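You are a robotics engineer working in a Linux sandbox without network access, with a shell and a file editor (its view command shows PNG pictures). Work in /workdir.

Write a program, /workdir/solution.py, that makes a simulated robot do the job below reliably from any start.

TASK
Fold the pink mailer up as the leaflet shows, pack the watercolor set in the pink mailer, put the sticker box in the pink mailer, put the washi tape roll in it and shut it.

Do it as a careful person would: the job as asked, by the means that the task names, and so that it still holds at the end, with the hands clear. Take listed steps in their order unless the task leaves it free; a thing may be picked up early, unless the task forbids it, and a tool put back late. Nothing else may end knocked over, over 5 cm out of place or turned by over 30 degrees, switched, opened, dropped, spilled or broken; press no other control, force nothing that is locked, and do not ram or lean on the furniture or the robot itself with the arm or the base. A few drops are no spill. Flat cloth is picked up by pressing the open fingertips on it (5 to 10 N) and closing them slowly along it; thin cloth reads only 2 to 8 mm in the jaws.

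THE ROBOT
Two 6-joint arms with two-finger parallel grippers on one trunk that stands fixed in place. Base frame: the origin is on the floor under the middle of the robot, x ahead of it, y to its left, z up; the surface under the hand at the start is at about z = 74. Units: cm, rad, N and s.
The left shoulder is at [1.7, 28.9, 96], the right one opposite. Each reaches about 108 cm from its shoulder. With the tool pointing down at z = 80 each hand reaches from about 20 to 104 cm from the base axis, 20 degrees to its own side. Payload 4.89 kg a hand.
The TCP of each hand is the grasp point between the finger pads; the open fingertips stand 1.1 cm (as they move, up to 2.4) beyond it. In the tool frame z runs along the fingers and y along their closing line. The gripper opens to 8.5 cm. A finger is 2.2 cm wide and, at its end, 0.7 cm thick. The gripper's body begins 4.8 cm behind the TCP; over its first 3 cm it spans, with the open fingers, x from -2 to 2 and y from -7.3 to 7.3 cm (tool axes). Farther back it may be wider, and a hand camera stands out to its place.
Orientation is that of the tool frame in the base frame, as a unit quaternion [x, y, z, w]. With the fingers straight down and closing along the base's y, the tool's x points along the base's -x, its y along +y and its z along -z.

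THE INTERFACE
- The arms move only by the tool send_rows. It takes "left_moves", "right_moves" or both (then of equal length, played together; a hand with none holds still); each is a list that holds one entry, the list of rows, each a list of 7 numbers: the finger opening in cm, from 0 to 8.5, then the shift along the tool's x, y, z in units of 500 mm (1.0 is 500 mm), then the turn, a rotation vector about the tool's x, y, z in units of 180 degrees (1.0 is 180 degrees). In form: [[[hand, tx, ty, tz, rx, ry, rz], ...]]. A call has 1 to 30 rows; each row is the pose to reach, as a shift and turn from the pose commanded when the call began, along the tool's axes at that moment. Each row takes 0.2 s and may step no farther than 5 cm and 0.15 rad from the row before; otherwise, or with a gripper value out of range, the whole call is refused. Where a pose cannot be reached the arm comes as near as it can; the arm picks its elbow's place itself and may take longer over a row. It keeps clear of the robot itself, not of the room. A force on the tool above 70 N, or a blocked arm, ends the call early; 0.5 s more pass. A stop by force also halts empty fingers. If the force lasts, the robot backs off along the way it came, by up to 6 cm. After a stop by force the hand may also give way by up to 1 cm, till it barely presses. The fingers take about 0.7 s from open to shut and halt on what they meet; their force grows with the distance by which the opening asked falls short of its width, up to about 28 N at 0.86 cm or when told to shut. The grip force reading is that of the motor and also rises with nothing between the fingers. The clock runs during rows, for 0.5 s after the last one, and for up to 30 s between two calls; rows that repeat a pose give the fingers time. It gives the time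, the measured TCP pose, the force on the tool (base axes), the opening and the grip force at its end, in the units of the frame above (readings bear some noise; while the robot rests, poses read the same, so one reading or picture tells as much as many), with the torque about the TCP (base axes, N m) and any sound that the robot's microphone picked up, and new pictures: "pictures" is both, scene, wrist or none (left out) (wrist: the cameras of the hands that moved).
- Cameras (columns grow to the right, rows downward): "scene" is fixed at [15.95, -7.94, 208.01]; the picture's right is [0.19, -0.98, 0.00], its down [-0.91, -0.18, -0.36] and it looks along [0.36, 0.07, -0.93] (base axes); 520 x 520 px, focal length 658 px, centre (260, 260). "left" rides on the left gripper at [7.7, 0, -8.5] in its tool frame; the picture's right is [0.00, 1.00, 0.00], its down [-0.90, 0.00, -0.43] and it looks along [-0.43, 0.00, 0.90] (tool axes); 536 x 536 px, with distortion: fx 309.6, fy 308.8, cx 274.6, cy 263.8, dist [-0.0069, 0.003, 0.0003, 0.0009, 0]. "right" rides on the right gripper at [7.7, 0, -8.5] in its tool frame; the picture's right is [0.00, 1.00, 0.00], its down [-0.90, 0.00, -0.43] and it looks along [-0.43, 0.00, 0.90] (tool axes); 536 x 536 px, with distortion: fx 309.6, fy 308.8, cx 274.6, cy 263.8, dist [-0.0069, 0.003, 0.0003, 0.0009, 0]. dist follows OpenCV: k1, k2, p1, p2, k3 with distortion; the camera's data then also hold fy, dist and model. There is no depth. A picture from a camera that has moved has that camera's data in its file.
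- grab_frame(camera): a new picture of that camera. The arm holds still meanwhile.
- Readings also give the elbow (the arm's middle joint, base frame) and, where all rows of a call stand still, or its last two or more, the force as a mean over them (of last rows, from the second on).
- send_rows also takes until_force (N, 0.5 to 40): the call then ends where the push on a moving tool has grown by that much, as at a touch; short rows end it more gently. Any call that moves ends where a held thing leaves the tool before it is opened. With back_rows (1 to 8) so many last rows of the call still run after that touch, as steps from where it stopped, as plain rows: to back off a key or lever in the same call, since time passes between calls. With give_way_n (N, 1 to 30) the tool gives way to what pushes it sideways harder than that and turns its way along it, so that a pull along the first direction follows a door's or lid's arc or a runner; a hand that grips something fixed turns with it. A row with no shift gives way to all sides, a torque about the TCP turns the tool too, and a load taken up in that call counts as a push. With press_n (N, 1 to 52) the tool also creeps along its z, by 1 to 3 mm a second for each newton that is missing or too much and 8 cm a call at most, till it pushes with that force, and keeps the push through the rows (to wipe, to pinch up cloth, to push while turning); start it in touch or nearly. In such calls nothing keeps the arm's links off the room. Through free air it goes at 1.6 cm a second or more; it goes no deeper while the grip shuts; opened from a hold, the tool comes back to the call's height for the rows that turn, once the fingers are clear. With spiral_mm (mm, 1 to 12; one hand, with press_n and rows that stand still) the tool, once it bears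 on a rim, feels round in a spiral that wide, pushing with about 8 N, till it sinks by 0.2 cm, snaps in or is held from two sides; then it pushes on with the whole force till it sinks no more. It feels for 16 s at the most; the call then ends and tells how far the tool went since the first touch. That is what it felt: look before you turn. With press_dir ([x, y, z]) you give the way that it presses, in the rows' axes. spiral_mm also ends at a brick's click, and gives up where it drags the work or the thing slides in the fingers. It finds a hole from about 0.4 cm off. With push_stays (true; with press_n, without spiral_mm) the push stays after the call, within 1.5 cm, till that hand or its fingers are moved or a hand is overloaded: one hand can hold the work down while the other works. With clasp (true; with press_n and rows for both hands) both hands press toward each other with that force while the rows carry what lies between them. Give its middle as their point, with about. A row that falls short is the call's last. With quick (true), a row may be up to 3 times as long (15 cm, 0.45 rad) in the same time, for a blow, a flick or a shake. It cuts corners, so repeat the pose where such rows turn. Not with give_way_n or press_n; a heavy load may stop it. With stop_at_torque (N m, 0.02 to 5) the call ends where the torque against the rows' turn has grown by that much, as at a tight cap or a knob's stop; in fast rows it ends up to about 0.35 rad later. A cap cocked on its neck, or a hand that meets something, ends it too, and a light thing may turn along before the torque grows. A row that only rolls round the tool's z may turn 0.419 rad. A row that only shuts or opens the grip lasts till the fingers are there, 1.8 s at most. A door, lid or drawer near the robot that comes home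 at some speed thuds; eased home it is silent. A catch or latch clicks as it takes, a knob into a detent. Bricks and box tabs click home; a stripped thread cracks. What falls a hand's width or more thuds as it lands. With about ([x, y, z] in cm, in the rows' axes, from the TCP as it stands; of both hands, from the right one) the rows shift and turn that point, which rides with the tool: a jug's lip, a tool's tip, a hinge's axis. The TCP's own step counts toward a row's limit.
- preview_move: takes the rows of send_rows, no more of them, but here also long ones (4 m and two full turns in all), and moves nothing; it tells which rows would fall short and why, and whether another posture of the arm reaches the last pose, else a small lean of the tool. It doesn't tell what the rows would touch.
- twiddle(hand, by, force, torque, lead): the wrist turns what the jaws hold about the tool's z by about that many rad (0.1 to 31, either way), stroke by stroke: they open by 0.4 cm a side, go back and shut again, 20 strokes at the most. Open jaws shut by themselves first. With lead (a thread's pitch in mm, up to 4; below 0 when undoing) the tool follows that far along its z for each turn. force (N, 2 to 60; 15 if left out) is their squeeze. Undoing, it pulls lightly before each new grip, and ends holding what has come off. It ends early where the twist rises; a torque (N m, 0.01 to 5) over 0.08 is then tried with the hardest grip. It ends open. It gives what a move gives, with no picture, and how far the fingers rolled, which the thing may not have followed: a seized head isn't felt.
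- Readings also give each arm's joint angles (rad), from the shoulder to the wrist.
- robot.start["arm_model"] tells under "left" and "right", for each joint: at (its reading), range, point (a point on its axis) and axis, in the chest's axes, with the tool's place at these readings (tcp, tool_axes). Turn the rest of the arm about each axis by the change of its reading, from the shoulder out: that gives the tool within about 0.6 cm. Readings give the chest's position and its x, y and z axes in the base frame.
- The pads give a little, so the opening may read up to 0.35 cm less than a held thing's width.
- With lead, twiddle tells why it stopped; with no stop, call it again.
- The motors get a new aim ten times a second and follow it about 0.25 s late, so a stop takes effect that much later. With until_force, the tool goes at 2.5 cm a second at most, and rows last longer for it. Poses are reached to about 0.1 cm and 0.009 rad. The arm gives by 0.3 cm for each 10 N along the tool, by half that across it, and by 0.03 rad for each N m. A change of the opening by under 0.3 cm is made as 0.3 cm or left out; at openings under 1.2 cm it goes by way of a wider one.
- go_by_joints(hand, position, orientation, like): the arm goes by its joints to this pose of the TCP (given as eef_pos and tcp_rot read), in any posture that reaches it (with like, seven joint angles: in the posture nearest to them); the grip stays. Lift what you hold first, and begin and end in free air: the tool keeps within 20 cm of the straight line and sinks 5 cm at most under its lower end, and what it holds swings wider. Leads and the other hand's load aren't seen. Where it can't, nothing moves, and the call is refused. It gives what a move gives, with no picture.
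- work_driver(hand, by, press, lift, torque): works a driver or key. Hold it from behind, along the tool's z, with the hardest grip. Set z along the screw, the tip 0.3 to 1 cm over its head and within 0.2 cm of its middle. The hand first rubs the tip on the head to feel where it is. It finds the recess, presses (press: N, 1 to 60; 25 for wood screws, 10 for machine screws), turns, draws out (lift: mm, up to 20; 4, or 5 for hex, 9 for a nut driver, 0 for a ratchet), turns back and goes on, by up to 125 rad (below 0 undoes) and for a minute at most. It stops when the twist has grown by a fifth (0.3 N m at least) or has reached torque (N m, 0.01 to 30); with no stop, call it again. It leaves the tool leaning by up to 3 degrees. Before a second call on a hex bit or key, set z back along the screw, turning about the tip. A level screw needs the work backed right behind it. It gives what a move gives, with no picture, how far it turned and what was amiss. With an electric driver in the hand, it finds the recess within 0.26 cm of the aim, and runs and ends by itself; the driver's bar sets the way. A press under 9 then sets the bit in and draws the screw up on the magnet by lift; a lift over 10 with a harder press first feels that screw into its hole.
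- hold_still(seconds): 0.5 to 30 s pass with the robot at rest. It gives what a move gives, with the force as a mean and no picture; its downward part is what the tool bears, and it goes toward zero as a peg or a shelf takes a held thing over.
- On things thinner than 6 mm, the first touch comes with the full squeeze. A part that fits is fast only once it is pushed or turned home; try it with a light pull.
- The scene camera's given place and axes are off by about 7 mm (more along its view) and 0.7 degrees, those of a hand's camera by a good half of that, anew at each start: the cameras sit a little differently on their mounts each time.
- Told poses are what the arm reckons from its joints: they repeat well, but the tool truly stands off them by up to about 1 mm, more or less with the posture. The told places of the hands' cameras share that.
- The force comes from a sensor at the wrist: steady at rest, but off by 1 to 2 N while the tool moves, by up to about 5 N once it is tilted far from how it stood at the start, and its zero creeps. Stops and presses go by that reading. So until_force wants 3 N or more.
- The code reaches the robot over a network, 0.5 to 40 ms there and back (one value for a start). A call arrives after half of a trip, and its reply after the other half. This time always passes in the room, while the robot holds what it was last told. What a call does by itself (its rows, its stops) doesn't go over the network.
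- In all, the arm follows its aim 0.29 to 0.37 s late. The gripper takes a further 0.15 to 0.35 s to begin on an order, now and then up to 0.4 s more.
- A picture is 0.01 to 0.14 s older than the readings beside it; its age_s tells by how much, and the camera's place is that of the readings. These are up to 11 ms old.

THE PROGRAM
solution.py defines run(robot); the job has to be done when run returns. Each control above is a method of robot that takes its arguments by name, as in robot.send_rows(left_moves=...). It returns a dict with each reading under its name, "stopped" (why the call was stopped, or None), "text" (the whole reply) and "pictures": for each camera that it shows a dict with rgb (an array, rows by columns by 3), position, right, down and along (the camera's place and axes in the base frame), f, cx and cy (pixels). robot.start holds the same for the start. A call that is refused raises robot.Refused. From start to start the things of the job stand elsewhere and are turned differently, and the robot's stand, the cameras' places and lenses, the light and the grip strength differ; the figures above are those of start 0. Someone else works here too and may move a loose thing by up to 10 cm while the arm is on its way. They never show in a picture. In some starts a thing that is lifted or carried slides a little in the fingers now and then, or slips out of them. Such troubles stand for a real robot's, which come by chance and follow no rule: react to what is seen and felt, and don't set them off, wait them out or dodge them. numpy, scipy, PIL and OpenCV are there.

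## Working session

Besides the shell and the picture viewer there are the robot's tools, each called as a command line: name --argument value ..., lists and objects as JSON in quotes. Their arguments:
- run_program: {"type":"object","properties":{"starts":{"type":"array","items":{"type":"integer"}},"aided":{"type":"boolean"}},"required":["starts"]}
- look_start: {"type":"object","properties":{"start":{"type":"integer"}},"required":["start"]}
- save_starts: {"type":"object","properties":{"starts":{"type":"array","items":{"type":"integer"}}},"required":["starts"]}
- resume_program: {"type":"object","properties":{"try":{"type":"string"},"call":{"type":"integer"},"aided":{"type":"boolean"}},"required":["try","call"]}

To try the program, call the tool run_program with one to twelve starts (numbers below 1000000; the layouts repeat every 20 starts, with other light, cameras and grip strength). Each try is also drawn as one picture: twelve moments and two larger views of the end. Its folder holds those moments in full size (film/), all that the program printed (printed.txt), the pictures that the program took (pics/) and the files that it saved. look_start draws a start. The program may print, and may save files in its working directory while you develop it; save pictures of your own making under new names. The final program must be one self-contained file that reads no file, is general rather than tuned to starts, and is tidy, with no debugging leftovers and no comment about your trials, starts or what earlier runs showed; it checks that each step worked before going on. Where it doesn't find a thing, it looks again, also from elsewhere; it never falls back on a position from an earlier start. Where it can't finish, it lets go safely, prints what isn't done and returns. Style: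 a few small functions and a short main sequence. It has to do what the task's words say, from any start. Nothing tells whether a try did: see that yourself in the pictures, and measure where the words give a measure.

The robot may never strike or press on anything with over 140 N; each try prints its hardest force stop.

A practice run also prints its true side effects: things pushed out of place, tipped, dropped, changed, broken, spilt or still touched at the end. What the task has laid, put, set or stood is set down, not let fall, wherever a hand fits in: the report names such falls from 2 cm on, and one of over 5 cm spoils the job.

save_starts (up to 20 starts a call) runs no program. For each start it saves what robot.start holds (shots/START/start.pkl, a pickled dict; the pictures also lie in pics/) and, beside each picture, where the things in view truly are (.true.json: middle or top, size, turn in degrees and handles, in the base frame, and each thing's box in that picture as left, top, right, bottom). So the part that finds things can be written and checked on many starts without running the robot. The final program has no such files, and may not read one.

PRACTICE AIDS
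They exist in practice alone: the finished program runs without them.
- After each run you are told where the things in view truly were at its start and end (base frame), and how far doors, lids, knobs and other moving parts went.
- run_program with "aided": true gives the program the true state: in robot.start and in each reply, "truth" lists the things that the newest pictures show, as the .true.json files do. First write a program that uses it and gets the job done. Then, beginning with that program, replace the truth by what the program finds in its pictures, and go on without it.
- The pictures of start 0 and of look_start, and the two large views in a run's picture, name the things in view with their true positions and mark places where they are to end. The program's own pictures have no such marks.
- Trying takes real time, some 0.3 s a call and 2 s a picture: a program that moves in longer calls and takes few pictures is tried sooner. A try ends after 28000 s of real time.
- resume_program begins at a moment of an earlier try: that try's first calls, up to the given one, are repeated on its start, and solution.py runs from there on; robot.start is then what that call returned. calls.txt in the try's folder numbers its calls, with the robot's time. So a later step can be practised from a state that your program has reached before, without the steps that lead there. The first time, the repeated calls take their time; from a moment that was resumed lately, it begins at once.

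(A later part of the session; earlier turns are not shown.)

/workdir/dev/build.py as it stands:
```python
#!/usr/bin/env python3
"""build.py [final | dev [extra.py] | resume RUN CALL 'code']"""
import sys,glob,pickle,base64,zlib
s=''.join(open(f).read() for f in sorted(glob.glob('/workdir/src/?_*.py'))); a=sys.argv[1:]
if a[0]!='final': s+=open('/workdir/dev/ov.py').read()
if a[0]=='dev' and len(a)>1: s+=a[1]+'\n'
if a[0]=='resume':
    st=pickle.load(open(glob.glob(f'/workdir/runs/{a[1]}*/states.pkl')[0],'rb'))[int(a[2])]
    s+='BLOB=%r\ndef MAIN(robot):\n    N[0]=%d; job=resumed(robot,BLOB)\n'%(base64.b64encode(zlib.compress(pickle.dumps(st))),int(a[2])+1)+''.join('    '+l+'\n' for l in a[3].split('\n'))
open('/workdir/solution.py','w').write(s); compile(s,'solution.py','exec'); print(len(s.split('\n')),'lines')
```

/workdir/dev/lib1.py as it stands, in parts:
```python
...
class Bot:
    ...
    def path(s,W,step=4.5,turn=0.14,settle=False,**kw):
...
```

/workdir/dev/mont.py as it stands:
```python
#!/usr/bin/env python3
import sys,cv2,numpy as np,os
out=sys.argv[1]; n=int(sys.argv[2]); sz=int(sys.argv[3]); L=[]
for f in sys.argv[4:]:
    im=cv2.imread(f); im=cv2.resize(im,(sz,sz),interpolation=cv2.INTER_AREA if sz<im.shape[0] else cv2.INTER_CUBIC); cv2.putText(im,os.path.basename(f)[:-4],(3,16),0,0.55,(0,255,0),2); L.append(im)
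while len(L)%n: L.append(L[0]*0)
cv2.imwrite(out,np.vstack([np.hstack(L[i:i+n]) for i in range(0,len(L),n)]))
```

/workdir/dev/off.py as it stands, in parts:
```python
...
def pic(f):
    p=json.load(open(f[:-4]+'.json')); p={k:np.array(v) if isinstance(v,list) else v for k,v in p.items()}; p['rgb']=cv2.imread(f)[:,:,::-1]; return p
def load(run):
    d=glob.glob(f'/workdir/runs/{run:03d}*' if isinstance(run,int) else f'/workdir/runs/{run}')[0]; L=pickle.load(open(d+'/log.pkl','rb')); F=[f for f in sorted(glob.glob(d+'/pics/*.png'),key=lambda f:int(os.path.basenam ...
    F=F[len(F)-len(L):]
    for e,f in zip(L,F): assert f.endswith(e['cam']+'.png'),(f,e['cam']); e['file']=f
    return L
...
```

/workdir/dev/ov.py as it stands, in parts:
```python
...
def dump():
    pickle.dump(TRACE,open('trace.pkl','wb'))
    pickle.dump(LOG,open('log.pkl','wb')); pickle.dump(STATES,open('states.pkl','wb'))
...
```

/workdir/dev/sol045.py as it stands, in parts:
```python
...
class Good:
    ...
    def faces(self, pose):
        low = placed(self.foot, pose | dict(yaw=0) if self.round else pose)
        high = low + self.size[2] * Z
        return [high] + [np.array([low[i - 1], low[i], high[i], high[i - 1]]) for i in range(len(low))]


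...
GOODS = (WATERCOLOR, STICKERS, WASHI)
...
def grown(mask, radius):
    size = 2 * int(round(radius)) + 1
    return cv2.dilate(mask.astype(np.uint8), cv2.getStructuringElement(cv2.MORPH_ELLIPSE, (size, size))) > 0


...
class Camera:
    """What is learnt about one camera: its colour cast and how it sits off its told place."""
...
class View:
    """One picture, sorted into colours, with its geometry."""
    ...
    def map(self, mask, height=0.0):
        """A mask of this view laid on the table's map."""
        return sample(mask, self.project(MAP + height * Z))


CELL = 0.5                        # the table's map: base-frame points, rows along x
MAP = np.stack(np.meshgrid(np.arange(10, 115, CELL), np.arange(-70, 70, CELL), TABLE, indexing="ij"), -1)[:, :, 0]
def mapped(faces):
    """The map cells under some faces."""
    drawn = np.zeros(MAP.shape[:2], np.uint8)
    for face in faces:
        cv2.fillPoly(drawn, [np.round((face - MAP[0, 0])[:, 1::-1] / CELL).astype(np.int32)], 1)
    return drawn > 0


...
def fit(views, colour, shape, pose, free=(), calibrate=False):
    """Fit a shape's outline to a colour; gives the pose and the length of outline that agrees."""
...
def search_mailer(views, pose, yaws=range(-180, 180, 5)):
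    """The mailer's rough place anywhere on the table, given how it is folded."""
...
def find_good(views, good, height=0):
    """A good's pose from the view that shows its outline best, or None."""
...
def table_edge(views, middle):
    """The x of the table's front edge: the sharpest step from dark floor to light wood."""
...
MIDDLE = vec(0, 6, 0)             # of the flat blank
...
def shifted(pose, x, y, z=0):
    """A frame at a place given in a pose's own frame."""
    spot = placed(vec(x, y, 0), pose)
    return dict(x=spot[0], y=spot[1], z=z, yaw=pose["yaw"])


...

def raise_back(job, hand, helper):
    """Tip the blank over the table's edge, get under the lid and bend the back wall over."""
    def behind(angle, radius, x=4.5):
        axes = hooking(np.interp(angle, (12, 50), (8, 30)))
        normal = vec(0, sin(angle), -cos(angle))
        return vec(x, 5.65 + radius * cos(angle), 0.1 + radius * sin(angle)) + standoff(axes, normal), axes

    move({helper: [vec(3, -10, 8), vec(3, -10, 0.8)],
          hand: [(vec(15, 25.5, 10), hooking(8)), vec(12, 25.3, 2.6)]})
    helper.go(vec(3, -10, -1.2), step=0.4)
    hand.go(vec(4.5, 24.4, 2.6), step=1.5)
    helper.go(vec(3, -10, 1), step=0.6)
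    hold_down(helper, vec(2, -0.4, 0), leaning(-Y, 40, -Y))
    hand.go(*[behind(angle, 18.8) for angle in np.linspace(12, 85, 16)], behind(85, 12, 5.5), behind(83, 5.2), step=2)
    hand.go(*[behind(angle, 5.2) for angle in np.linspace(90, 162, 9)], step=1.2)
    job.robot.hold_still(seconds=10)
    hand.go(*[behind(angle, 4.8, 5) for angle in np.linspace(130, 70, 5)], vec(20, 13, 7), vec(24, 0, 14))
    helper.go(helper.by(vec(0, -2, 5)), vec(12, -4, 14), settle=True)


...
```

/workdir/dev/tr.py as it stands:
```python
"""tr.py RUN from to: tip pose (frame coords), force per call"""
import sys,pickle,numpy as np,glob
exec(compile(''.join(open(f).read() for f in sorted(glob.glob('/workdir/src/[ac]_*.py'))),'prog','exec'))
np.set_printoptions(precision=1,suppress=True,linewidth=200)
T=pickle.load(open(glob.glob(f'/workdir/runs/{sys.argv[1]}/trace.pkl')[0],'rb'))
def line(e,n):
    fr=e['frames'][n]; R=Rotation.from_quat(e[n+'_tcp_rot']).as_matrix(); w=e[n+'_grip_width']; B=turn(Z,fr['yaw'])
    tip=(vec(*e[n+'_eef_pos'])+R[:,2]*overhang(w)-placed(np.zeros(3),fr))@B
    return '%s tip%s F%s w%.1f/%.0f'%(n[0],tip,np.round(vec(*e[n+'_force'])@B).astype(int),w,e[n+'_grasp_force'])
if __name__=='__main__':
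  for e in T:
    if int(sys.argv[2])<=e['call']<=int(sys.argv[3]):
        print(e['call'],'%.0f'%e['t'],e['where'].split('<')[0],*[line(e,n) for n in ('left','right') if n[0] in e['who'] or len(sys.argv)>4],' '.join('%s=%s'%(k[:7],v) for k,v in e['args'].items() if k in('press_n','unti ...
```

View /workdir/v/m.png

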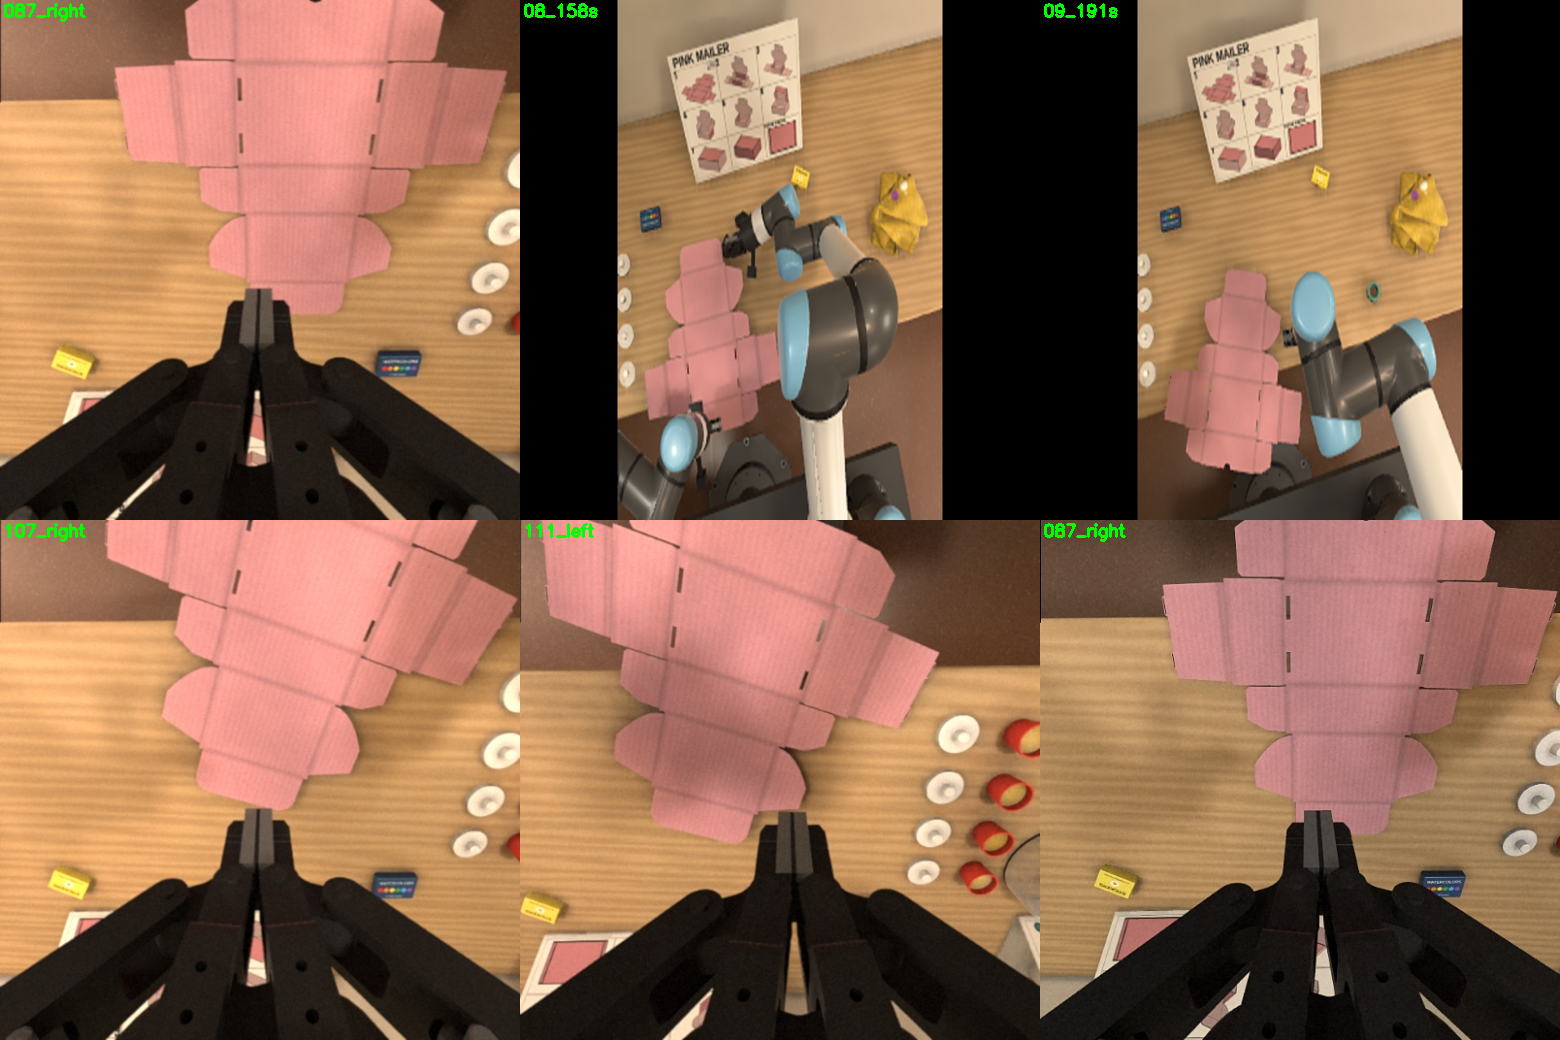

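```bash
cd /workdir/dev; python3 - <<'E'
import cv2,glob
im=cv2.imread('../runs/045_start126/film/08_158s.png'); print(im.shape)
h,w=im.shape[:2]; c=im[int(h*0.33):int(h*0.9),0:int(w*0.6)]; cv2.imwrite('../v/m.png',cv2.resize(c,None,fx=900/c.shape[0],fy=900/c.shape[0],interpolation=cv2.INTER_CUBIC))
E
cat > rb.py <<'E'
import sys,glob,pickle
sys.argv=sys.argv[:1]; exec(open('tr.py').read().split("if __name__")[0].replace("T=pickle","#"))
for f in sorted(glob.glob('/workdir/runs/041_*/trace.pkl')):
    T=[e for e in pickle.load(open(f,'rb')) if e['where'].startswith('raise_back')]
    if T: print(f[14:25],line(T[1],'left'),'|',line(T[2],'left'),line(T[2],'right'),'|',line(T[3],'right'))
E
python3 rb.py; grep -h "fold" ../runs/041_*/full.txt | awk 'NR<0'; for f in ../runs/041_*/full.txt; do grep -B1 -m1 " fold" $f | cut -c1-90 | tr '\n' '|'; echo; done
```

```text
(400, 640, 3)
041_start43 l tip[-2.9 -9.9 -1.1] F[0 0 1] w0.0/14 | l tip[-2.9 -9.9 -1.1] F[ 0 -1  1] w0.0/14 r tip[ 4.6 24.4  2.7] F[-1  1  0] w0.0/13 | r tip[ 4.6 24.4  2.6] F[-1  1  0] w0.0/12
041_start46 l tip[ -3.  -10.   -1.2] F[0 0 1] w0.0/10 | l tip[ -3.  -10.   -1.2] F[ 1 -1  1] w0.0/10 r tip[ 4.5 24.4  2.7] F[1 1 1] w0.0/14 | r tip[ 4.5 24.4  2.7] F[1 1 1] w0.0/15
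041_start48 l tip[-2.9 -9.9 -1.1] F[-1  0  1] w0.0/14 | l tip[-2.9 -9.9 -1.1] F[0 0 1] w0.0/15 r tip[ 4.4 24.4  2.6] F[1 0 0] w0.0/19 | r tip[ 4.5 24.5  2.7] F[1 0 0] w0.0/20
041_start51 l tip[-3.1 -9.9 -1.2] F[1 0 1] w0.0/26 | l tip[-3.1 -9.9 -1.2] F[1 0 1] w0.0/25 r tip[ 4.5 24.4  2.6] F[0 0 0] w0.0/29 | r tip[ 4.5 24.4  2.6] F[0 1 0] w0.0/29
041_start56 l tip[ -3.  -10.   -1.3] F[0 1 2] w0.0/18 | l tip[ -3.  -10.   -1.2] F[0 0 2] w0.0/17 r tip[ 4.4 24.5  2.7] F[-2  0  0] w0.0/21 | r tip[ 4.4 24.5  2.7] F[-2  1 -1] w0.0/22
041_start57 l tip[ -3.  -10.   -1.2] F[0 0 1] w0.0/28 | l tip[ -3.  -10.   -1.2] F[1 0 1] w0.0/29 r tip[ 4.6 24.5  2.6] F[-1 -2 -1] w0.0/31 | r tip[ 4.7 24.5  2.6] F[-1 -1 -1] w0.0/30
041_start60 l tip[-3.  -9.9 -1.2] F[0 0 1] w0.0/30 | l tip[ -3.  -10.   -1.2] F[0 0 1] w0.0/30 r tip[ 4.4 24.4  2.6] F[-4 -5  1] w0.0/33 | r tip[ 4.5 24.4  2.6] F[-4 -5  1] w0.0/32
041_start61 l tip[ -3.1 -10.   -1.1] F[0 0 1] w0.0/22 | l tip[ -3.1 -10.   -1.1] F[0 0 1] w0.0/21 r tip[ 4.6 24.5  2.6] F[ 1  0 -1] w0.0/23 | r tip[ 4.7 24.5  2.6] F[ 1  0 -2] w0.0/23
041_start64 l tip[-3.  -9.8 -1.2] F[0 1 0] w0.0/24 | l tip[-3.  -9.8 -1.2] F[0 0 1] w0.0/24 r tip[ 4.6 24.4  2.5] F[4 1 3] w0.0/28 | r tip[ 4.6 24.5  2.5] F[4 1 3] w0.0/28
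041_start67 l tip[-3.  -9.9 -1.2] F[0 0 1] w0.0/21 | l tip[-3.  -9.9 -1.2] F[1 0 1] w0.0/22 r tip[ 4.6 24.5  2.7] F[ 0 -4  1] w0.0/26 | r tip[ 4.6 24.5  2.7] F[ 0 -4  1] w0.0/26
041_start73 l tip[-3.  -9.9 -1.1] F[1 0 1] w0.0/22 | l tip[-3.  -9.9 -1.1] F[1 0 1] w0.0/22 r tip[ 4.5 24.5  2.7] F[-1 -1  0] w0.0/22 | r tip[ 4.5 24.5  2.7] F[-1 -1 -1] w0.0/23
70 t114 slide [42.4 -1.6 -91] |85 t161 fold [41.7 -1.5 -91] bw=81/82 lid=-13/-15 lbe=0/-10|
92 t158 slide [41.9 0.2 270] |107 t205 fold [41.5 0.2 269] bw=81/82 lid=-13/-15 lbe=0/-9|
31 t56 slide [57.2 -0.3 -90] |46 t104 fold [56.6 -0.3 -91] bw=80/81 lid=-13/-15 lbe=0/-9|
31 t56 slide [47.2 3.8 -90] |46 t104 fold [46.7 3.8 -90] bw=81/82 lid=-14/-15 lbe=0/-9|

52 t88 slide [47.2 -0.3 -90] |67 t133 fold [46.7 -0.2 -90] bw=82/81 lid=-13/-14 lbe=0/-9|
31 t56 slide [42.0 3.9 -90] |46 t101 fold [41.4 4.0 -90] bw=81/82 lid=-13/-15 lbe=0/-9|
31 t57 slide [42.0 -0.3 -90] |46 t103 fold [41.5 -0.3 -90] bw=82/82 lid=-13/-14 lbe=0/-10|
76 t130 slide [52.1 -0.2 -89] |91 t177 fold [51.6 -0.2 -90] bw=81/82 lid=-13/-14 lbe=0/-9|
52 t82 slide [42.2 0.0 -90] |67 t126 fold [41.6 0.1 -91] bw=81/82 lid=-13/-15 lbe=0/-10|
31 t55 slide [47.0 -2.3 -89] |46 t99 fold [46.4 -2.3 -89] bw=82/81 lid=-14/-15 lbe=0/-9|
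70 t110 slide [52.2 -0.0 -90] |85 t157 fold [51.6 -0.1 -91] bw=80/82 lid=-13/-15 lbe=0/-9|
```

View /workdir/v/m.png

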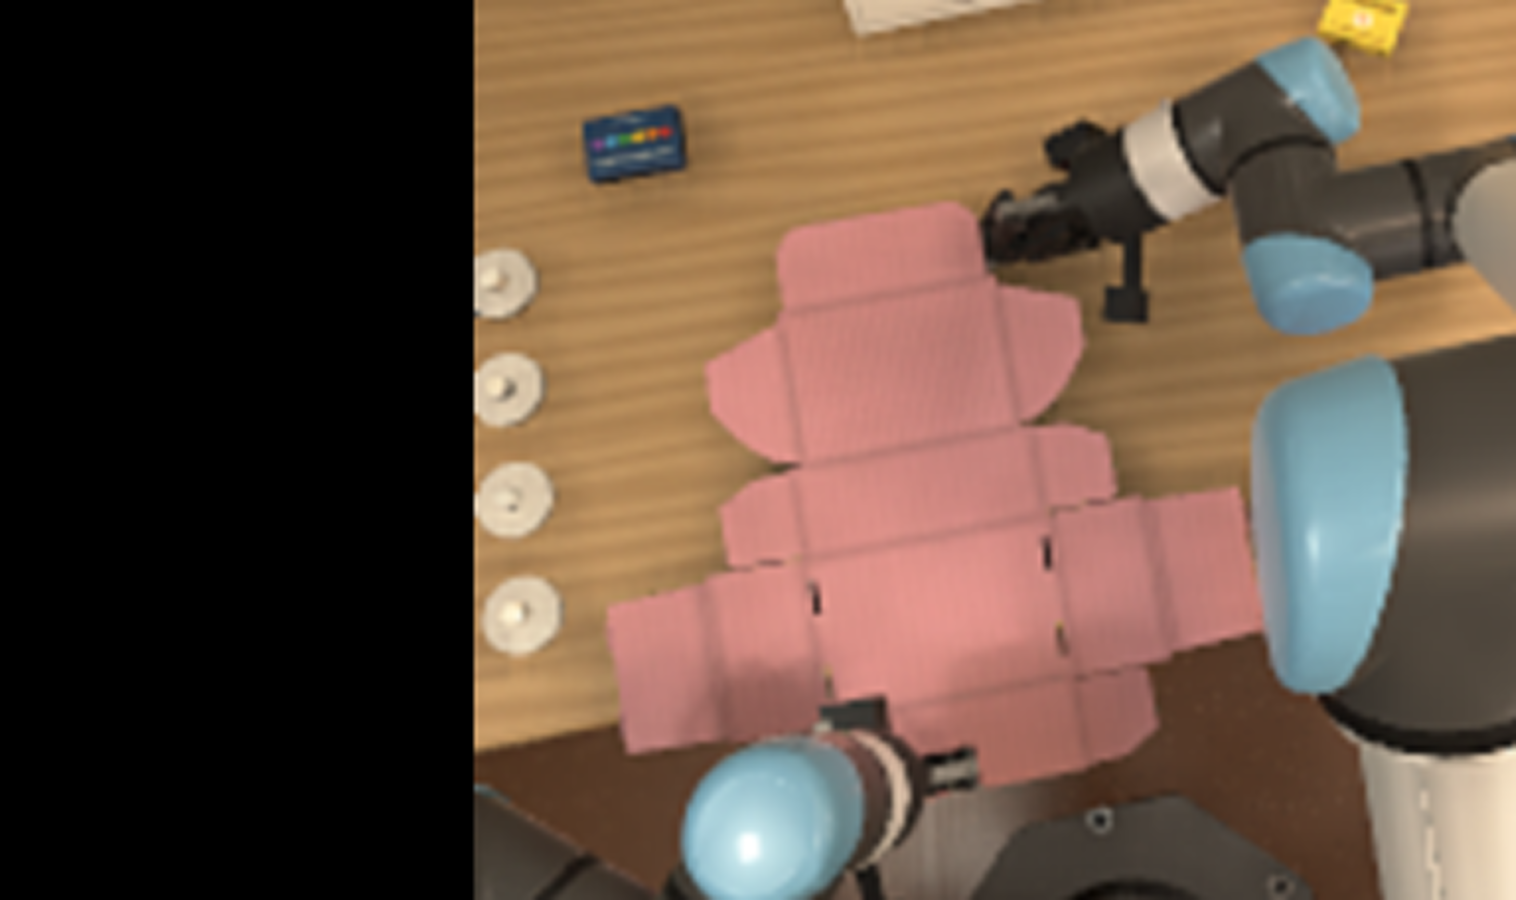

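```bash
cd /workdir/dev; cat > rb.py <<'E'
import sys,glob,pickle
pat=sys.argv[1]; sys.argv=sys.argv[:1]; exec(open('tr.py').read().split("if __name__")[0].replace("T=pickle","#"))
np.set_printoptions(precision=2)
for f in sorted(glob.glob(f'/workdir/runs/{pat}*/trace.pkl')):
    T=[e for e in pickle.load(open(f,'rb')) if 'raise_back' in e['where']]
    if T: print(f[23:26],*[line(e,'left').split(' w')[0][5:] for e in T[4:9]],'| R',*[line(e,'right').split(' w')[0].split('F')[1] for e in T[5:8]])
E
python3 rb.py 041; paste <(sed -n 68,82p ../runs/045_start126/calls.txt) <(sed -n 68,82p ../runs/045_start106/calls.txt)
```

```text
43/ [-1.97 -0.38  1.42] F[-2  0  0] [-1.98 -0.31  0.92] F[-6 -1 31] [-1.97 -0.31  0.92] F[-5 -1 31] [-1.95 -0.45  0.94] F[-5 -4 29] [-1.94 -0.46  0.94] F[-5 -5 29] | R [-1  1 -1] [-2  3  2] [-4 18 39]
46/ [-2.05 -0.43  1.29] F[ 0 -1  0] [-2.07 -0.37  0.91] F[-5 -3 31] [-2.05 -0.36  0.91] F[-4 -3 31] [-2.02 -0.43  0.93] F[-3 -5 30] [-2.01 -0.46  0.93] F[-3 -5 30] | R [ 2  1 -1] [1 4 2] [-4 20 37]
48/ [-1.99 -0.29  1.33] F[1 0 1] [-2.   -0.24  0.99] F[-4  1 31] [-1.99 -0.24  0.99] F[-3  1 31] [-1.95 -0.39  0.99] F[-3 -4 32] [-1.95 -0.41  0.99] F[-2 -5 31] | R [ 1  0 -1] [0 3 1] [-1 17 30]
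51/ [-2.18 -0.27  1.3 ] F[0 0 0] [-2.18 -0.24  0.93] F[-5  0 30] [-2.17 -0.24  0.93] F[-5  0 30] [-2.13 -0.33  0.91] F[-4 -4 29] [-2.12 -0.36  0.91] F[-3 -5 29] | R [ 1  1 -1] [0 3 1] [-4 21 32]
56/ [-2.   -0.4   1.29] F[ 0 -3  1] [-1.99 -0.32  0.95] F[-7 -1 31] [-1.98 -0.34  0.95] F[-7 -2 31] [-1.97 -0.36  0.96] F[-6 -2 31] [-1.93 -0.42  0.94] F[-6 -3 30] | R [-2  1 -2] [-2  3  1] [-6 19 29]
57/ [-2.03 -0.43  1.2 ] F[ 1 -1  0] [-2.04 -0.35  0.92] F[-3 -1 30] [-2.03 -0.36  0.92] F[-2 -1 30] [-2.04 -0.46  0.94] F[-2 -5 29] [-2.03 -0.47  0.94] F[-2 -4 28] | R [ 0 -2 -2] [-1  2  1] [-2 16 32]
60/ [-2.   -0.4   1.28] F[0 0 1] [-2.   -0.33  0.95] F[-3  1 28] [-2.   -0.33  0.95] F[-3  1 31] [-2.   -0.43  0.94] F[-3 -1 30] [-1.99 -0.46  0.94] F[-3 -2 31] | R [-3 -6  0] [-3 -4  2] [-5 14 38]
61/ [-2.1  -0.45  1.28] F[-1  0  0] [-2.1  -0.36  0.93] F[-6 -3 31] [-2.09 -0.36  0.93] F[-6 -3 31] [-2.08 -0.46  0.94] F[-5 -5 31] [-2.07 -0.49  0.94] F[-5 -6 30] | R [ 2  0 -2] [1 3 0] [-1 17 30]
64/ [-2.09 -0.23  1.37] F[ 2 -2 -3] [-2.1  -0.13  0.96] F[-3  1 30] [-2.09 -0.14  0.96] F[-2  1 30] [-2.05 -0.3   0.94] F[-2 -4 28] [-2.05 -0.32  0.94] F[-2 -4 28] | R [4 1 2] [2 5 6] [ 0 21 40]
67/ [-1.95 -0.31  1.29] F[0 0 1] [-1.95 -0.25  0.9 ] F[-5  1 30] [-1.94 -0.25  0.9 ] F[-5  1 29] [-1.91 -0.31  0.9 ] F[-4 -1 29] [-1.92 -0.34  0.9 ] F[-4 -2 29] | R [ 1 -4  0] [1 0 4] [-1 17 35]
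73/ [-2.06 -0.36  1.32] F[ 0 -1  1] [-2.04 -0.27  0.98] F[-4 -2 30] [-2.03 -0.27  0.98] F[-4 -2 30] [-2.   -0.38  0.99] F[-4 -5 29] [-1.99 -0.4   0.99] F[-3 -7 29] | R [ 0  0 -1] [0 2 1] [-4 18 31]
68 149.3 s send_rows	68 148.3 s send_rows
69 152.3 s send_rows	69 151.3 s send_rows
70 154.2 s send_rows	70 153.1 s send_rows
71 156.1 s send_rows	71 154.9 s send_rows
72 157.5 s send_rows	72 156.3 s send_rows
73 160.2 s send_rows	73 159.0 s send_rows
74 162.0 s send_rows	74 160.8 s send_rows
75 167.5 s send_rows	75 166.2 s send_rows
76 169.9 s send_rows	76 168.6 s send_rows
77 180.5 s hold_still	77 179.2 s hold_still
78 185.0 s send_rows	78 182.8 s send_rows
79 187.3 s send_rows	79 185.0 s send_rows
80 191.0 s send_rows	80 187.8 s send_rows
81 193.5 s send_rows	81 190.2 s send_rows
82 193.5 s grab_frame	82 190.3 s grab_frame
```

```bash
cd /workdir/dev; cat > mkstate.py <<'E'
"""mkstate.py RUN CALL 'mailer dict': offline survey of an unaided run -> states.pkl"""
exec(open('off.py').read())
run,call=sys.argv[1],int(sys.argv[2]); R='/workdir/runs/'+run+'/pics/'
F=sorted(glob.glob(R+'*.png')); P={os.path.basename(f)[:-4]:pic(f) for f in F[:10]}
C={n:Camera(P['000_'+n]) for n in ('left','right','scene')}
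V=[View(C[k[4:]],p) for k,p in list(P.items())[3:10]]
m=search_mailer(V,{}); m,a=fit(V,'pink',mailer_faces,m,calibrate=True); edge=table_edge(V,shifted(m,*MIDDLE)['y'])
bare=np.zeros(MAP.shape[:2],bool); goods={}
for v in V: bare|=v.map(v.masks['wood']|v.masks['pink'])
for g in GOODS: goods[g.name]=find_good(V,g); bare|=grown(mapped(g.faces(goods[g.name])),2/CELL)
f='/workdir/runs/'+run+'/states.pkl'; S=pickle.load(open(f,'rb')) if os.path.exists(f) else {}
S[call]=dict(mailer=eval(sys.argv[3]),goods=goods,edge=edge,bare=bare,cams={n:(c.wood,c.error) for n,c in C.items()}); pickle.dump(S,open(f,'wb')); print(edge,goods)
E
python3 mkstate.py 045_start126 72 'dict(x=41.85,y=0.42,yaw=-91.15)'
./build.py resume 045_start126 72 'hand,helper=job.hands[RIGHT],job.hands[LEFT]
def st(s):
    job.view(); t=T["pink mailer"]; print(s,np.round(t["centre"],2),t["yaw"],t.get("tilt"),"bw",T.get("back wall",{}).get("now"),"L",np.round(helper.pose()[0],2),np.round(helper.reply["left_force"]),"R",np.round(hand.pose()[0],1),np.round(hand.reply["right_force"]))
def behind(angle, radius, x=4.5):
    axes = hooking(np.interp(angle, (12, 50), (8, 30))); normal = vec(0, sin(angle), -cos(angle))
    return vec(x, 5.65 + radius * cos(angle), 0.1 + radius * sin(angle)) + standoff(axes, normal), axes
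st("start")
hold_down(helper, vec(2, -0.4, 0), leaning(-Y, 40, -Y)); st("held")
A=np.linspace(12,85,16)
for i in range(0,16,4):
    hand.go(*[behind(a,18.8) for a in A[i:i+4]],step=2); st("a%.0f"%A[i+3])
hand.go(behind(85, 12, 5.5), behind(83, 5.2), step=2); st("down")
hand.go(*[behind(angle, 5.2) for angle in np.linspace(90, 162, 9)], step=1.2); st("over")'
```

```text
39.5779529064813 {'watercolor set': {'x': np.float64(70.15361821408807), 'y': np.float64(12.311259071651744), 'z': 0, 'yaw': np.float64(-152.18493307209846)}, 'sticker box': {'x': np.float64(79.80117305029428), 'y': np.float64(-37.92436011264123), 'z': 0, 'yaw': np.float64(-31.83439832414402)}, 'washi tape roll': {'x': np.float64(49.50867323928578), 'y': np.float64(-51.39519218232001), 'z': 0, 'yaw': np.float64(-90.0)}}
1321 lines
```

resume_program --try "045_start126" --call 72 --aided true

```text
start 126: the program ran to its end; ended at 174 s after 17 calls; force stops 0; side effects: fm box is still touched; fm box back is still touched; fm box lid is still touched; fm box right back ear is still touched; picture: runs/046_start126/film.png
truly, at the start (base frame, cm): pink mailer middle [59.2, -10.8, 74.1], turned 134.0 degrees; watercolor set middle [70.1, 12.2, 74.8], turned 26.0 degrees; pink mailer inside top [58.9, -11.1, 74.3], turned 134.0 degrees; sticker box middle [80.5, -39.0, 74.8], turned -121.0 degrees; washi tape roll middle [49.5, -51.4, 74.8], turned -149.0 degrees; pink mailer right front ear middle [57.8, 3.2, 74.1], turned to -0.0 degrees (shut 90.0, open 0.0); pink mailer right outer wall middle [50.8, -2.2, 74.1], turned to -0.0 degrees (shut 90.0, open 0.0); pink mailer right wall top middle [48.3, 0.4, 74.1], turned to 0.0 degrees (shut 90.0, open 0.0); pink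 mailer left lid wing middle [53.6, -30.4, 74.1], turned to 0.0 degrees (shut 90.0, open 0.0); pink mailer right inner wall middle [45.8, 2.9, 74.1], turned to 0.0 degrees (shut 90.0, open 0.0); pink mailer front wall middle [65.6, -4.6, 74.1], turned to 0.0 degrees (shut 90.0, open 0.0); pink mailer right back ear middle [45.2, -9.1, 74.1], turned to 0.0 degrees (shut 90.0, open 0.0); pink mailer left back ear middle [60.6, -24.8, 74.1], turned to 0.0 degrees (shut 90.0, open 0.0); pink mailer tuck flap middle [40.6, -29.0, 74.1], turned to -0.0 degrees (shut 90.0, open 0.0); pink mailer lid middle [46.6, -23.1, 74.1], turned to -0.0 degrees (shut 90.0, open 0.0); pink mailer back wall middle [52.8, -17.1, 74.1], turned to -0.0 degrees (shut 90.0, open 0.0)
truly, at the end (base frame, cm): pink mailer middle [41.7, 0.4, 74.1], turned -91.0 degrees; watercolor set middle [81.5, 18.0, 74.8], turned 90.0 degrees; pink mailer inside top [42.1, 0.4, 74.3], turned -91.0 degrees; sticker box middle [80.5, -39.0, 74.8], turned -121.0 degrees; washi tape roll middle [49.5, -51.4, 74.8], turned -149.0 degrees; pink mailer right back ear middle [44.9, -10.6, 76.5], turned to -14.1 degrees (shut 90.0, open 0.0); pink mailer back wall middle [44.7, 0.4, 76.1], turned to 144.3 degrees (shut 90.0, open 0.0); pink mailer lid middle [39.9, 0.5, 83.0], turned to -31.2 degrees (shut 90.0, open 0.0); pink mailer right lid wing middle [39.7, -9.6, 83.0], turned to 0.0 degrees (shut 90.0, open 0.0); pink mailer front wall middle [32.9, 0.7, 74.1], turned to -0.5 degrees (shut 90.0, open 0.0); pink mailer right outer wall middle [41.4, -11.7, 74.1], turned to 0.0 degrees (shut 90.0, open 0.0); pink mailer left lid wing middle [40.2, 10.6, 83.0], turned to 0.0 degrees (shut 90.0, open 0.0);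 pink mailer left back ear middle [45.6, 11.2, 76.7], turned to -20.3 degrees (shut 90.0, open 0.0); pink mailer left outer wall middle [42.0, 12.5, 74.1], turned to 0.0 degrees (shut 90.0, open 0.0); pink mailer right wall top middle [41.4, -15.2, 74.2], turned to -0.0 degrees (shut 90.0, open 0.0); pink mailer left front ear middle [33.2, 11.7, 74.1], turned to 0.0 degrees (shut 90.0, open 0.0)
truly, parts that move: pink mailer right front ear turns from 90 (shut) to 0 (open) degrees: -0 at the start, -0 to -0 on the way, 0 at the end; pink mailer right outer wall turns from 90 (shut) to 0 (open) degrees: -0 at the start, -0 to -0 on the way, 0 at the end; pink mailer right wall top turns from 90 (shut) to 0 (open) degrees: 0 at the start, 0 to 0 on the way, -0 at the end; pink mailer left lid wing turns from 90 (shut) to 0 (open) degrees: 0 at the start, 0 to 0 on the way, 0 at the end; pink mailer right inner wall turns from 90 (shut) to 0 (open) degrees: 0 at the start, 0 to 0 on the way, -0 at the end; pink mailer front wall turns from 90 (shut) to 0 (open) degrees: 0 at the start, -0.5 to 0 on the way, -0.5 at the end; pink mailer right back ear turns from 90 (shut) to 0 (open) degrees: 0 at the start, -14.1 to 0 on the way, -14.1 at the end; pink mailer left back ear turns from 90 (shut) to 0 (open) degrees: 0 at the start, -20.3 to 0 on the way, -20.3 at the end
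start [41.8  0.4 74.6] -91.0 11 bw -0.4 L [  3.1 -10.2   1.1] [-0.  0. -0.] R [ 4.7 24.4  2.5] [-1. -4. -3.]
held [41.8  0.5 74.1] -91.0 0 bw 10.5 L [ 1.9 -0.4  0.9] [-1.  5. 31.] R [ 4.7 24.4  2.5] [-1. -4. -3.]
a27 [41.8  0.5 74.2] -91.0 0 bw 23.0 L [ 1.9 -0.4  0.9] [-1.  5. 31.] R [ 4.5 22.9  7.6] [-1. -5. -4.]
a46 [41.8  0.5 74.1] -91.0 0 bw 39.4 L [ 1.9 -0.4  0.9] [-1.  5. 31.] R [ 4.5 19.6 12.8] [ 1. -4. -1.]
a66 [41.8  0.5 74.1] -91.0 0 bw 58.4 L [ 1.9 -0.4  0.9] [-1.  5. 31.] R [ 4.5 14.6 16.7] [-0. -2. -2.]
a85 [41.8  0.5 74.1] -91.0 0 bw 78.4 L [ 1.9 -0.4  0.9] [-1.  5. 31.] R [ 4.5  8.4 18.7] [ 0. -4. -2.]
down [41.8  0.5 74.1] -91.0 0 bw 83.7 L [ 1.9 -0.4  0.9] [-1.  5. 31.] R [4.5 7.4 5.1] [ 2. -3.  1.]
over [41.7  0.4 74.1] -91.0 0 bw 144.3 L [ 1.9 -0.4  0.9] [-1.  5. 31.] R [4.5 1.  2.5] [19. -2. 36.]
end t174 calls 89 real 90 22:10
```

View /workdir/runs/045_start117/film.png

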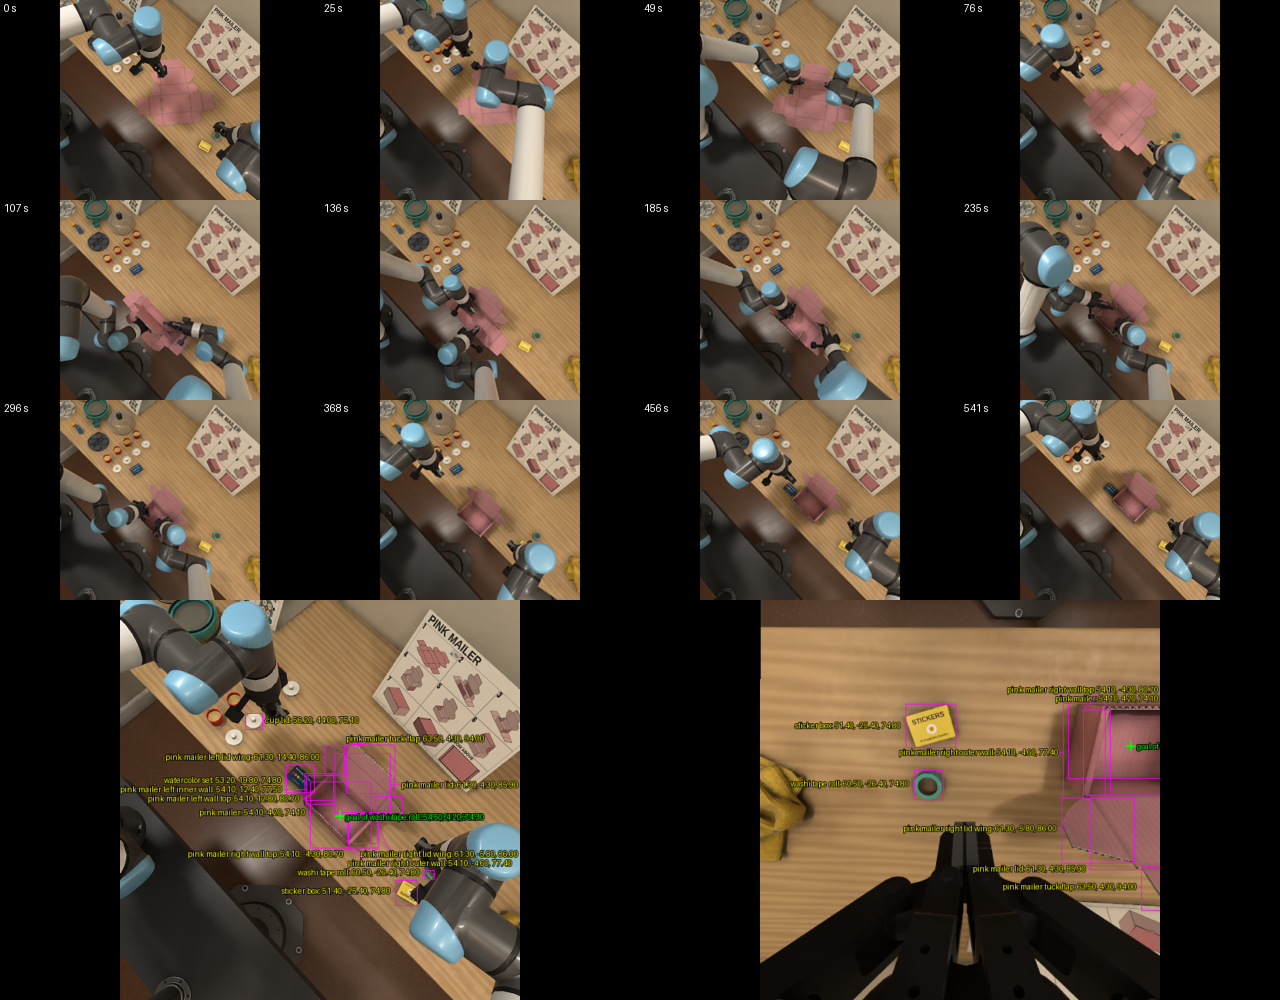

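```bash
cd /workdir/dev; python3 mkstate.py 045_start126 74 'dict(x=41.85,y=0.42,yaw=-91.15)' >/dev/null
./build.py resume 045_start126 74 'hand,helper=job.hands[RIGHT],job.hands[LEFT]
def st(s):
    job.view(); t=T["pink mailer"]; print(s,np.round(t["centre"],2),t["yaw"],t.get("tilt"),"bw",T.get("back wall",{}).get("now"),"L",np.round(helper.pose()[0],2),np.round(helper.reply["left_force"]),"R",np.round(hand.pose()[0],1),np.round(hand.reply["right_force"]))
def behind(angle, radius, x=4.5):
    axes = hooking(np.interp(angle, (12, 50), (8, 30))); normal = vec(0, sin(angle), -cos(angle))
    return vec(x, 5.65 + radius * cos(angle), 0.1 + radius * sin(angle)) + standoff(axes, normal), axes
st("held")
A=np.linspace(12,85,16)
for i in range(0,16,4):
    hand.go(*[behind(a,18.8) for a in A[i:i+4]],step=2); helper.reply=hand.reply; helper.feel(); st("a%.0f"%A[i+3])'
```

```text
1318 lines
```

resume_program --try "045_start126" --call 74 --aided true

```text
start 126: the program ran to its end; ended at 169 s after 10 calls; force stops 0; side effects: fm box is still touched; fm box lid is still touched; picture: runs/047_start126/film.png
truly, at the start (base frame, cm): pink mailer middle [59.2, -10.8, 74.1], turned 134.0 degrees; watercolor set middle [70.1, 12.2, 74.8], turned 26.0 degrees; pink mailer inside top [58.9, -11.1, 74.3], turned 134.0 degrees; sticker box middle [80.5, -39.0, 74.8], turned -121.0 degrees; washi tape roll middle [49.5, -51.4, 74.8], turned -149.0 degrees; pink mailer right front ear middle [57.8, 3.2, 74.1], turned to -0.0 degrees (shut 90.0, open 0.0); pink mailer right outer wall middle [50.8, -2.2, 74.1], turned to -0.0 degrees (shut 90.0, open 0.0); pink mailer right wall top middle [48.3, 0.4, 74.1], turned to 0.0 degrees (shut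 90.0, open 0.0); pink mailer left lid wing middle [53.6, -30.4, 74.1], turned to 0.0 degrees (shut 90.0, open 0.0); pink mailer right inner wall middle [45.8, 2.9, 74.1], turned to 0.0 degrees (shut 90.0, open 0.0); pink mailer front wall middle [65.6, -4.6, 74.1], turned to 0.0 degrees (shut 90.0, open 0.0); pink mailer right back ear middle [45.2, -9.1, 74.1], turned to 0.0 degrees (shut 90.0, open 0.0); pink mailer left back ear middle [60.6, -24.8, 74.1], turned to 0.0 degrees (shut 90.0, open 0.0); pink mailer tuck flap middle [40.6, -29.0, 74.1], turned to -0.0 degrees (shut 90.0, open 0.0); pink mailer lid middle [46.6, -23.1, 74.1], turned to -0.0 degrees (shut 90.0, open 0.0); pink mailer back wall middle [52.8, -17.1, 74.1], turned to -0.0 degrees (shut 90.0, open 0.0)
truly, at the end (base frame, cm): pink mailer middle [41.5, 0.5, 75.2], turned -90.0 degrees; watercolor set middle [81.5, 18.0, 74.8], turned 90.0 degrees; pink mailer inside top [41.7, 0.5, 75.5], turned -90.0 degrees; sticker box middle [80.5, -39.0, 74.8], turned -121.0 degrees; pink mailer right lid wing middle [48.7, -9.7, 89.4], turned to 0.0 degrees (shut 90.0, open 0.0); pink mailer tuck flap middle [49.6, 0.3, 97.8], turned to -0.6 degrees (shut 90.0, open 0.0); pink mailer lid middle [48.8, 0.4, 89.4], turned to 11.2 degrees (shut 90.0, open 0.0); pink mailer front wall middle [33.6, 0.6, 71.1], turned to -0.5 degrees (shut 90.0, open 0.0); pink mailer back wall middle [47.4, 0.4, 80.9], turned to 46.7 degrees (shut 90.0, open 0.0); pink mailer left outer wall middle [41.5, 12.6, 75.2], turned to 0.0 degrees (shut 90.0, open 0.0); pink mailer left front ear middle [33.7, 11.5, 71.2], turned to 0.0 degrees (shut 90.0, open 0.0); pink mailer left back ear middle [47.4, 11.4, 80.8], turned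 to 0.0 degrees (shut 90.0, open 0.0); pink mailer left wall top middle [41.6, 16.2, 75.2], turned to 0.0 degrees (shut 90.0, open 0.0); pink mailer right outer wall middle [41.4, -11.6, 75.1], turned to 0.0 degrees (shut 90.0, open 0.0); pink mailer right back ear middle [47.3, -10.6, 80.7], turned to 0.0 degrees (shut 90.0, open 0.0); pink mailer right front ear middle [33.6, -10.5, 71.1], turned to 0.0 degrees (shut 90.0, open 0.0)
truly, parts that move: pink mailer right front ear turns from 90 (shut) to 0 (open) degrees: -0 at the start, -0 to -0 on the way, 0 at the end; pink mailer right outer wall turns from 90 (shut) to 0 (open) degrees: -0 at the start, -0 to -0 on the way, 0 at the end; pink mailer right wall top turns from 90 (shut) to 0 (open) degrees: 0 at the start, 0 to 0 on the way, 0 at the end; pink mailer left lid wing turns from 90 (shut) to 0 (open) degrees: 0 at the start, 0 to 0 on the way, 0 at the end; pink mailer right inner wall turns from 90 (shut) to 0 (open) degrees: 0 at the start, 0 to 0 on the way, 0 at the end; pink mailer front wall turns from 90 (shut) to 0 (open) degrees: 0 at the start, -0.5 to 0 on the way, -0.5 at the end; pink mailer right back ear turns from 90 (shut) to 0 (open) degrees: 0 at the start, 0 to 0 on the way, 0 at the end; pink mailer left back ear turns from 90 (shut) to 0 (open) degrees: 0 at the start, 0 to 0 on the way, 0 at the end
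held [41.8  0.5 74.1] -91.0 0 bw 10.4 L [ 2.1 -0.5  0.9] [ 2.  4. 31.] R [ 4.7 24.4  2.5] [-2. -5. -3.]
a27 [41.8  0.5 74.4] -91.0 7 bw 14.3 L [ 2.  -0.6  1. ] [-1.  5. 31.] R [ 4.5 22.9  7.6] [-1. -5. -4.]
a46 [41.6  0.5 74.8] -90.0 18 bw 15.6 L [ 2.  -0.7  1.2] [-2.  6. 31.] R [ 4.5 19.6 12.8] [ 1. -6. -1.]
a66 [41.5  0.5 75.1] -90.0 25 bw 25.9 L [ 2.  -0.8  1.3] [-4.  6. 32.] R [ 4.5 14.6 16.7] [ 1. -3. -1.]
a85 [41.5  0.5 75.2] -90.0 27 bw 46.7 L [ 2.  -0.8  1.3] [-6.  6. 29.] R [ 4.5  8.4 18.7] [ 0. -4. -1.]
end t169 calls 84 real 37 22:23
```

```bash
cd /workdir/dev
python3 - <<'E'
import glob,pickle,numpy as np
for f in sorted(glob.glob('/workdir/runs/0[34][0-9]*/log.pkl')):
    try: L=pickle.load(open(f,'rb'))
    except Exception as e: continue
    if len(L)<20: continue
    last={}; ev=[]
    for e in L:
        for n in ('watercolor set','sticker box','washi tape roll','pink mailer'):
            t=e['truth'].get(n)
            if not t: continue
            c=np.array(t['centre'])
            if n in last:
                c0,w0,k0=last[n]; dd=np.linalg.norm(c-c0)
                if dd>1.5 and n!='pink mailer' and 'check_load' not in w0+e['where'] and c[2]<74.95 and c0[2]<74.95: ev.append(f"{n[:5]} {dd:.1f} {k0}:{w0}->{e['call']}:{e['where']}")
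                if dd>1.5 and n=='pink mailer' and 'stroke' not in w0 and 'draw_in' not in e['where']: ev.append(f"MAILER {dd:.1f} {k0}:{w0}->{e['call']}:{e['where']}")
            last[n]=(c,e['where'],e['call'])
    if ev: print(f[14:25],ev)
E
grep -l "slipped\|not well" ../runs/0[34]*/printed.txt; python3 - <<'E'
import sys; sys.argv=['x','041_start46']; exec(open('/workdir/dev/tr.py').read().split("if __name__")[0])
k=[i for i,e in enumerate(T) if e['stop'] and 'held thing' in e['stop'] and ('put_in' in e['where'] or 'park' in e['where'] or 'carry' in e['where'] or 'bring' in e['where'])]
for i in k:
    for e in T[i-4:i+2]: print(e['call'],e['t'],e['where'],np.round(e['left_eef_pos'],1),e['left_grip_width'],e['left_grasp_force'],e['stop'])
E
```

```text
037_start28 ['water 5.9 158:pick<put_in->160:pick<put_in']
038_start30 ['water 5.5 55:pick<shift->57:pick<shift']
038_start39 ['water 7.1 55:pick<shift->57:pick<shift']
039_start42 ['washi 6.0 242:pick<put_in->244:pick<put_in']
039_start54 ['washi 8.2 224:pick<put_in->226:pick<put_in']
039_start58 ['washi 8.3 204:pick<put_in->206:pick<put_in']
041_start56 ['stick 5.0 194:pick<put_in->196:pick<put_in']
../runs/038_start35/printed.txt
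../runs/041_start46/printed.txt
../runs/045_start100/printed.txt
../runs/045_start117/printed.txt
../runs/045_start275/printed.txt
231 532.4 pick<put_in [81.1 18.1 76.1] 7.2 5.6 None
232 533.5 pick<put_in [81.1 18.  78.3] 7.2 5.5 None
233 534.9 check_load<pick [81.1 18.  78.4] 7.2 5.3 None
235 536.3 carry<bring [81.3 21.1 78.4] 7.2 5.1 None
236 538.7 carry<bring [62.6 21.9 78.3] 6.79 0.1 stopped in row 9 (left hand): the held thing left the tool; the commanded pose is now the measured one
237 539.6 back_off<pack [62.5 21.9 78.3] 6.79 0.0 None
```

```bash
cd /workdir/dev; python3 - <<'E'
import json,glob,os,numpy as np
for r in ('045_start117','045_start275','045_start100'):
    print(r,[ (os.path.basename(f)[:5],np.round(json.load(open(f))['position']).astype(int).tolist()) for f in sorted(glob.glob(f'/workdir/runs/{r}/pics/*left.json'))][4:16])
E
```

```text
045_start117 [('027_l', [52, 15, 99]), ('188_l', [55, 25, 98]), ('190_l', [55, 25, 88]), ('196_l', [55, 26, 85]), ('213_l', [43, 19, 98]), ('215_l', [43, 20, 88]), ('232_l', [43, 19, 98]), ('234_l', [43, 19, 88]), ('251_l', [43, 19, 98]), ('253_l', [43, 20, 88]), ('270_l', [43, 19, 98]), ('272_l', [43, 20, 88])]
045_start275 [('028_l', [48, 26, 98]), ('030_l', [48, 26, 88]), ('051_l', [48, 26, 98]), ('053_l', [48, 26, 88]), ('060_l', [48, 26, 85]), ('076_l', [50, 12, 99]), ('095_l', [43, -1, 99]), ('254_l', [75, 26, 98]), ('256_l', [75, 26, 88]), ('262_l', [76, 26, 85]), ('266_l', [47, 0, 91])]
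045_start100 [('027_l', [50, -1, 99]), ('211_l', [52, 37, 98]), ('213_l', [53, 37, 88]), ('219_l', [53, 36, 85]), ('223_l', [48, 0, 91])]
```

```bash
cd /workdir/dev; R=../runs/045_start100/pics; ls $R | grep png | sed -n 22,36p | tr '\n' ' '; python3 mont.py ../v/m.png 3 500 $R/219_left.png $R/223_left.png $(ls $R/2[3-9]*_right.png | head -1)
```

```text
211_left.png 213_left.png 219_left.png 223_left.png 237_right.png 241_right.png 243_right.png 249_right.png 254_right.png 263_right.png 271_right.png 275_right.png 277_right.png 283_right.png 288_right.png 
```

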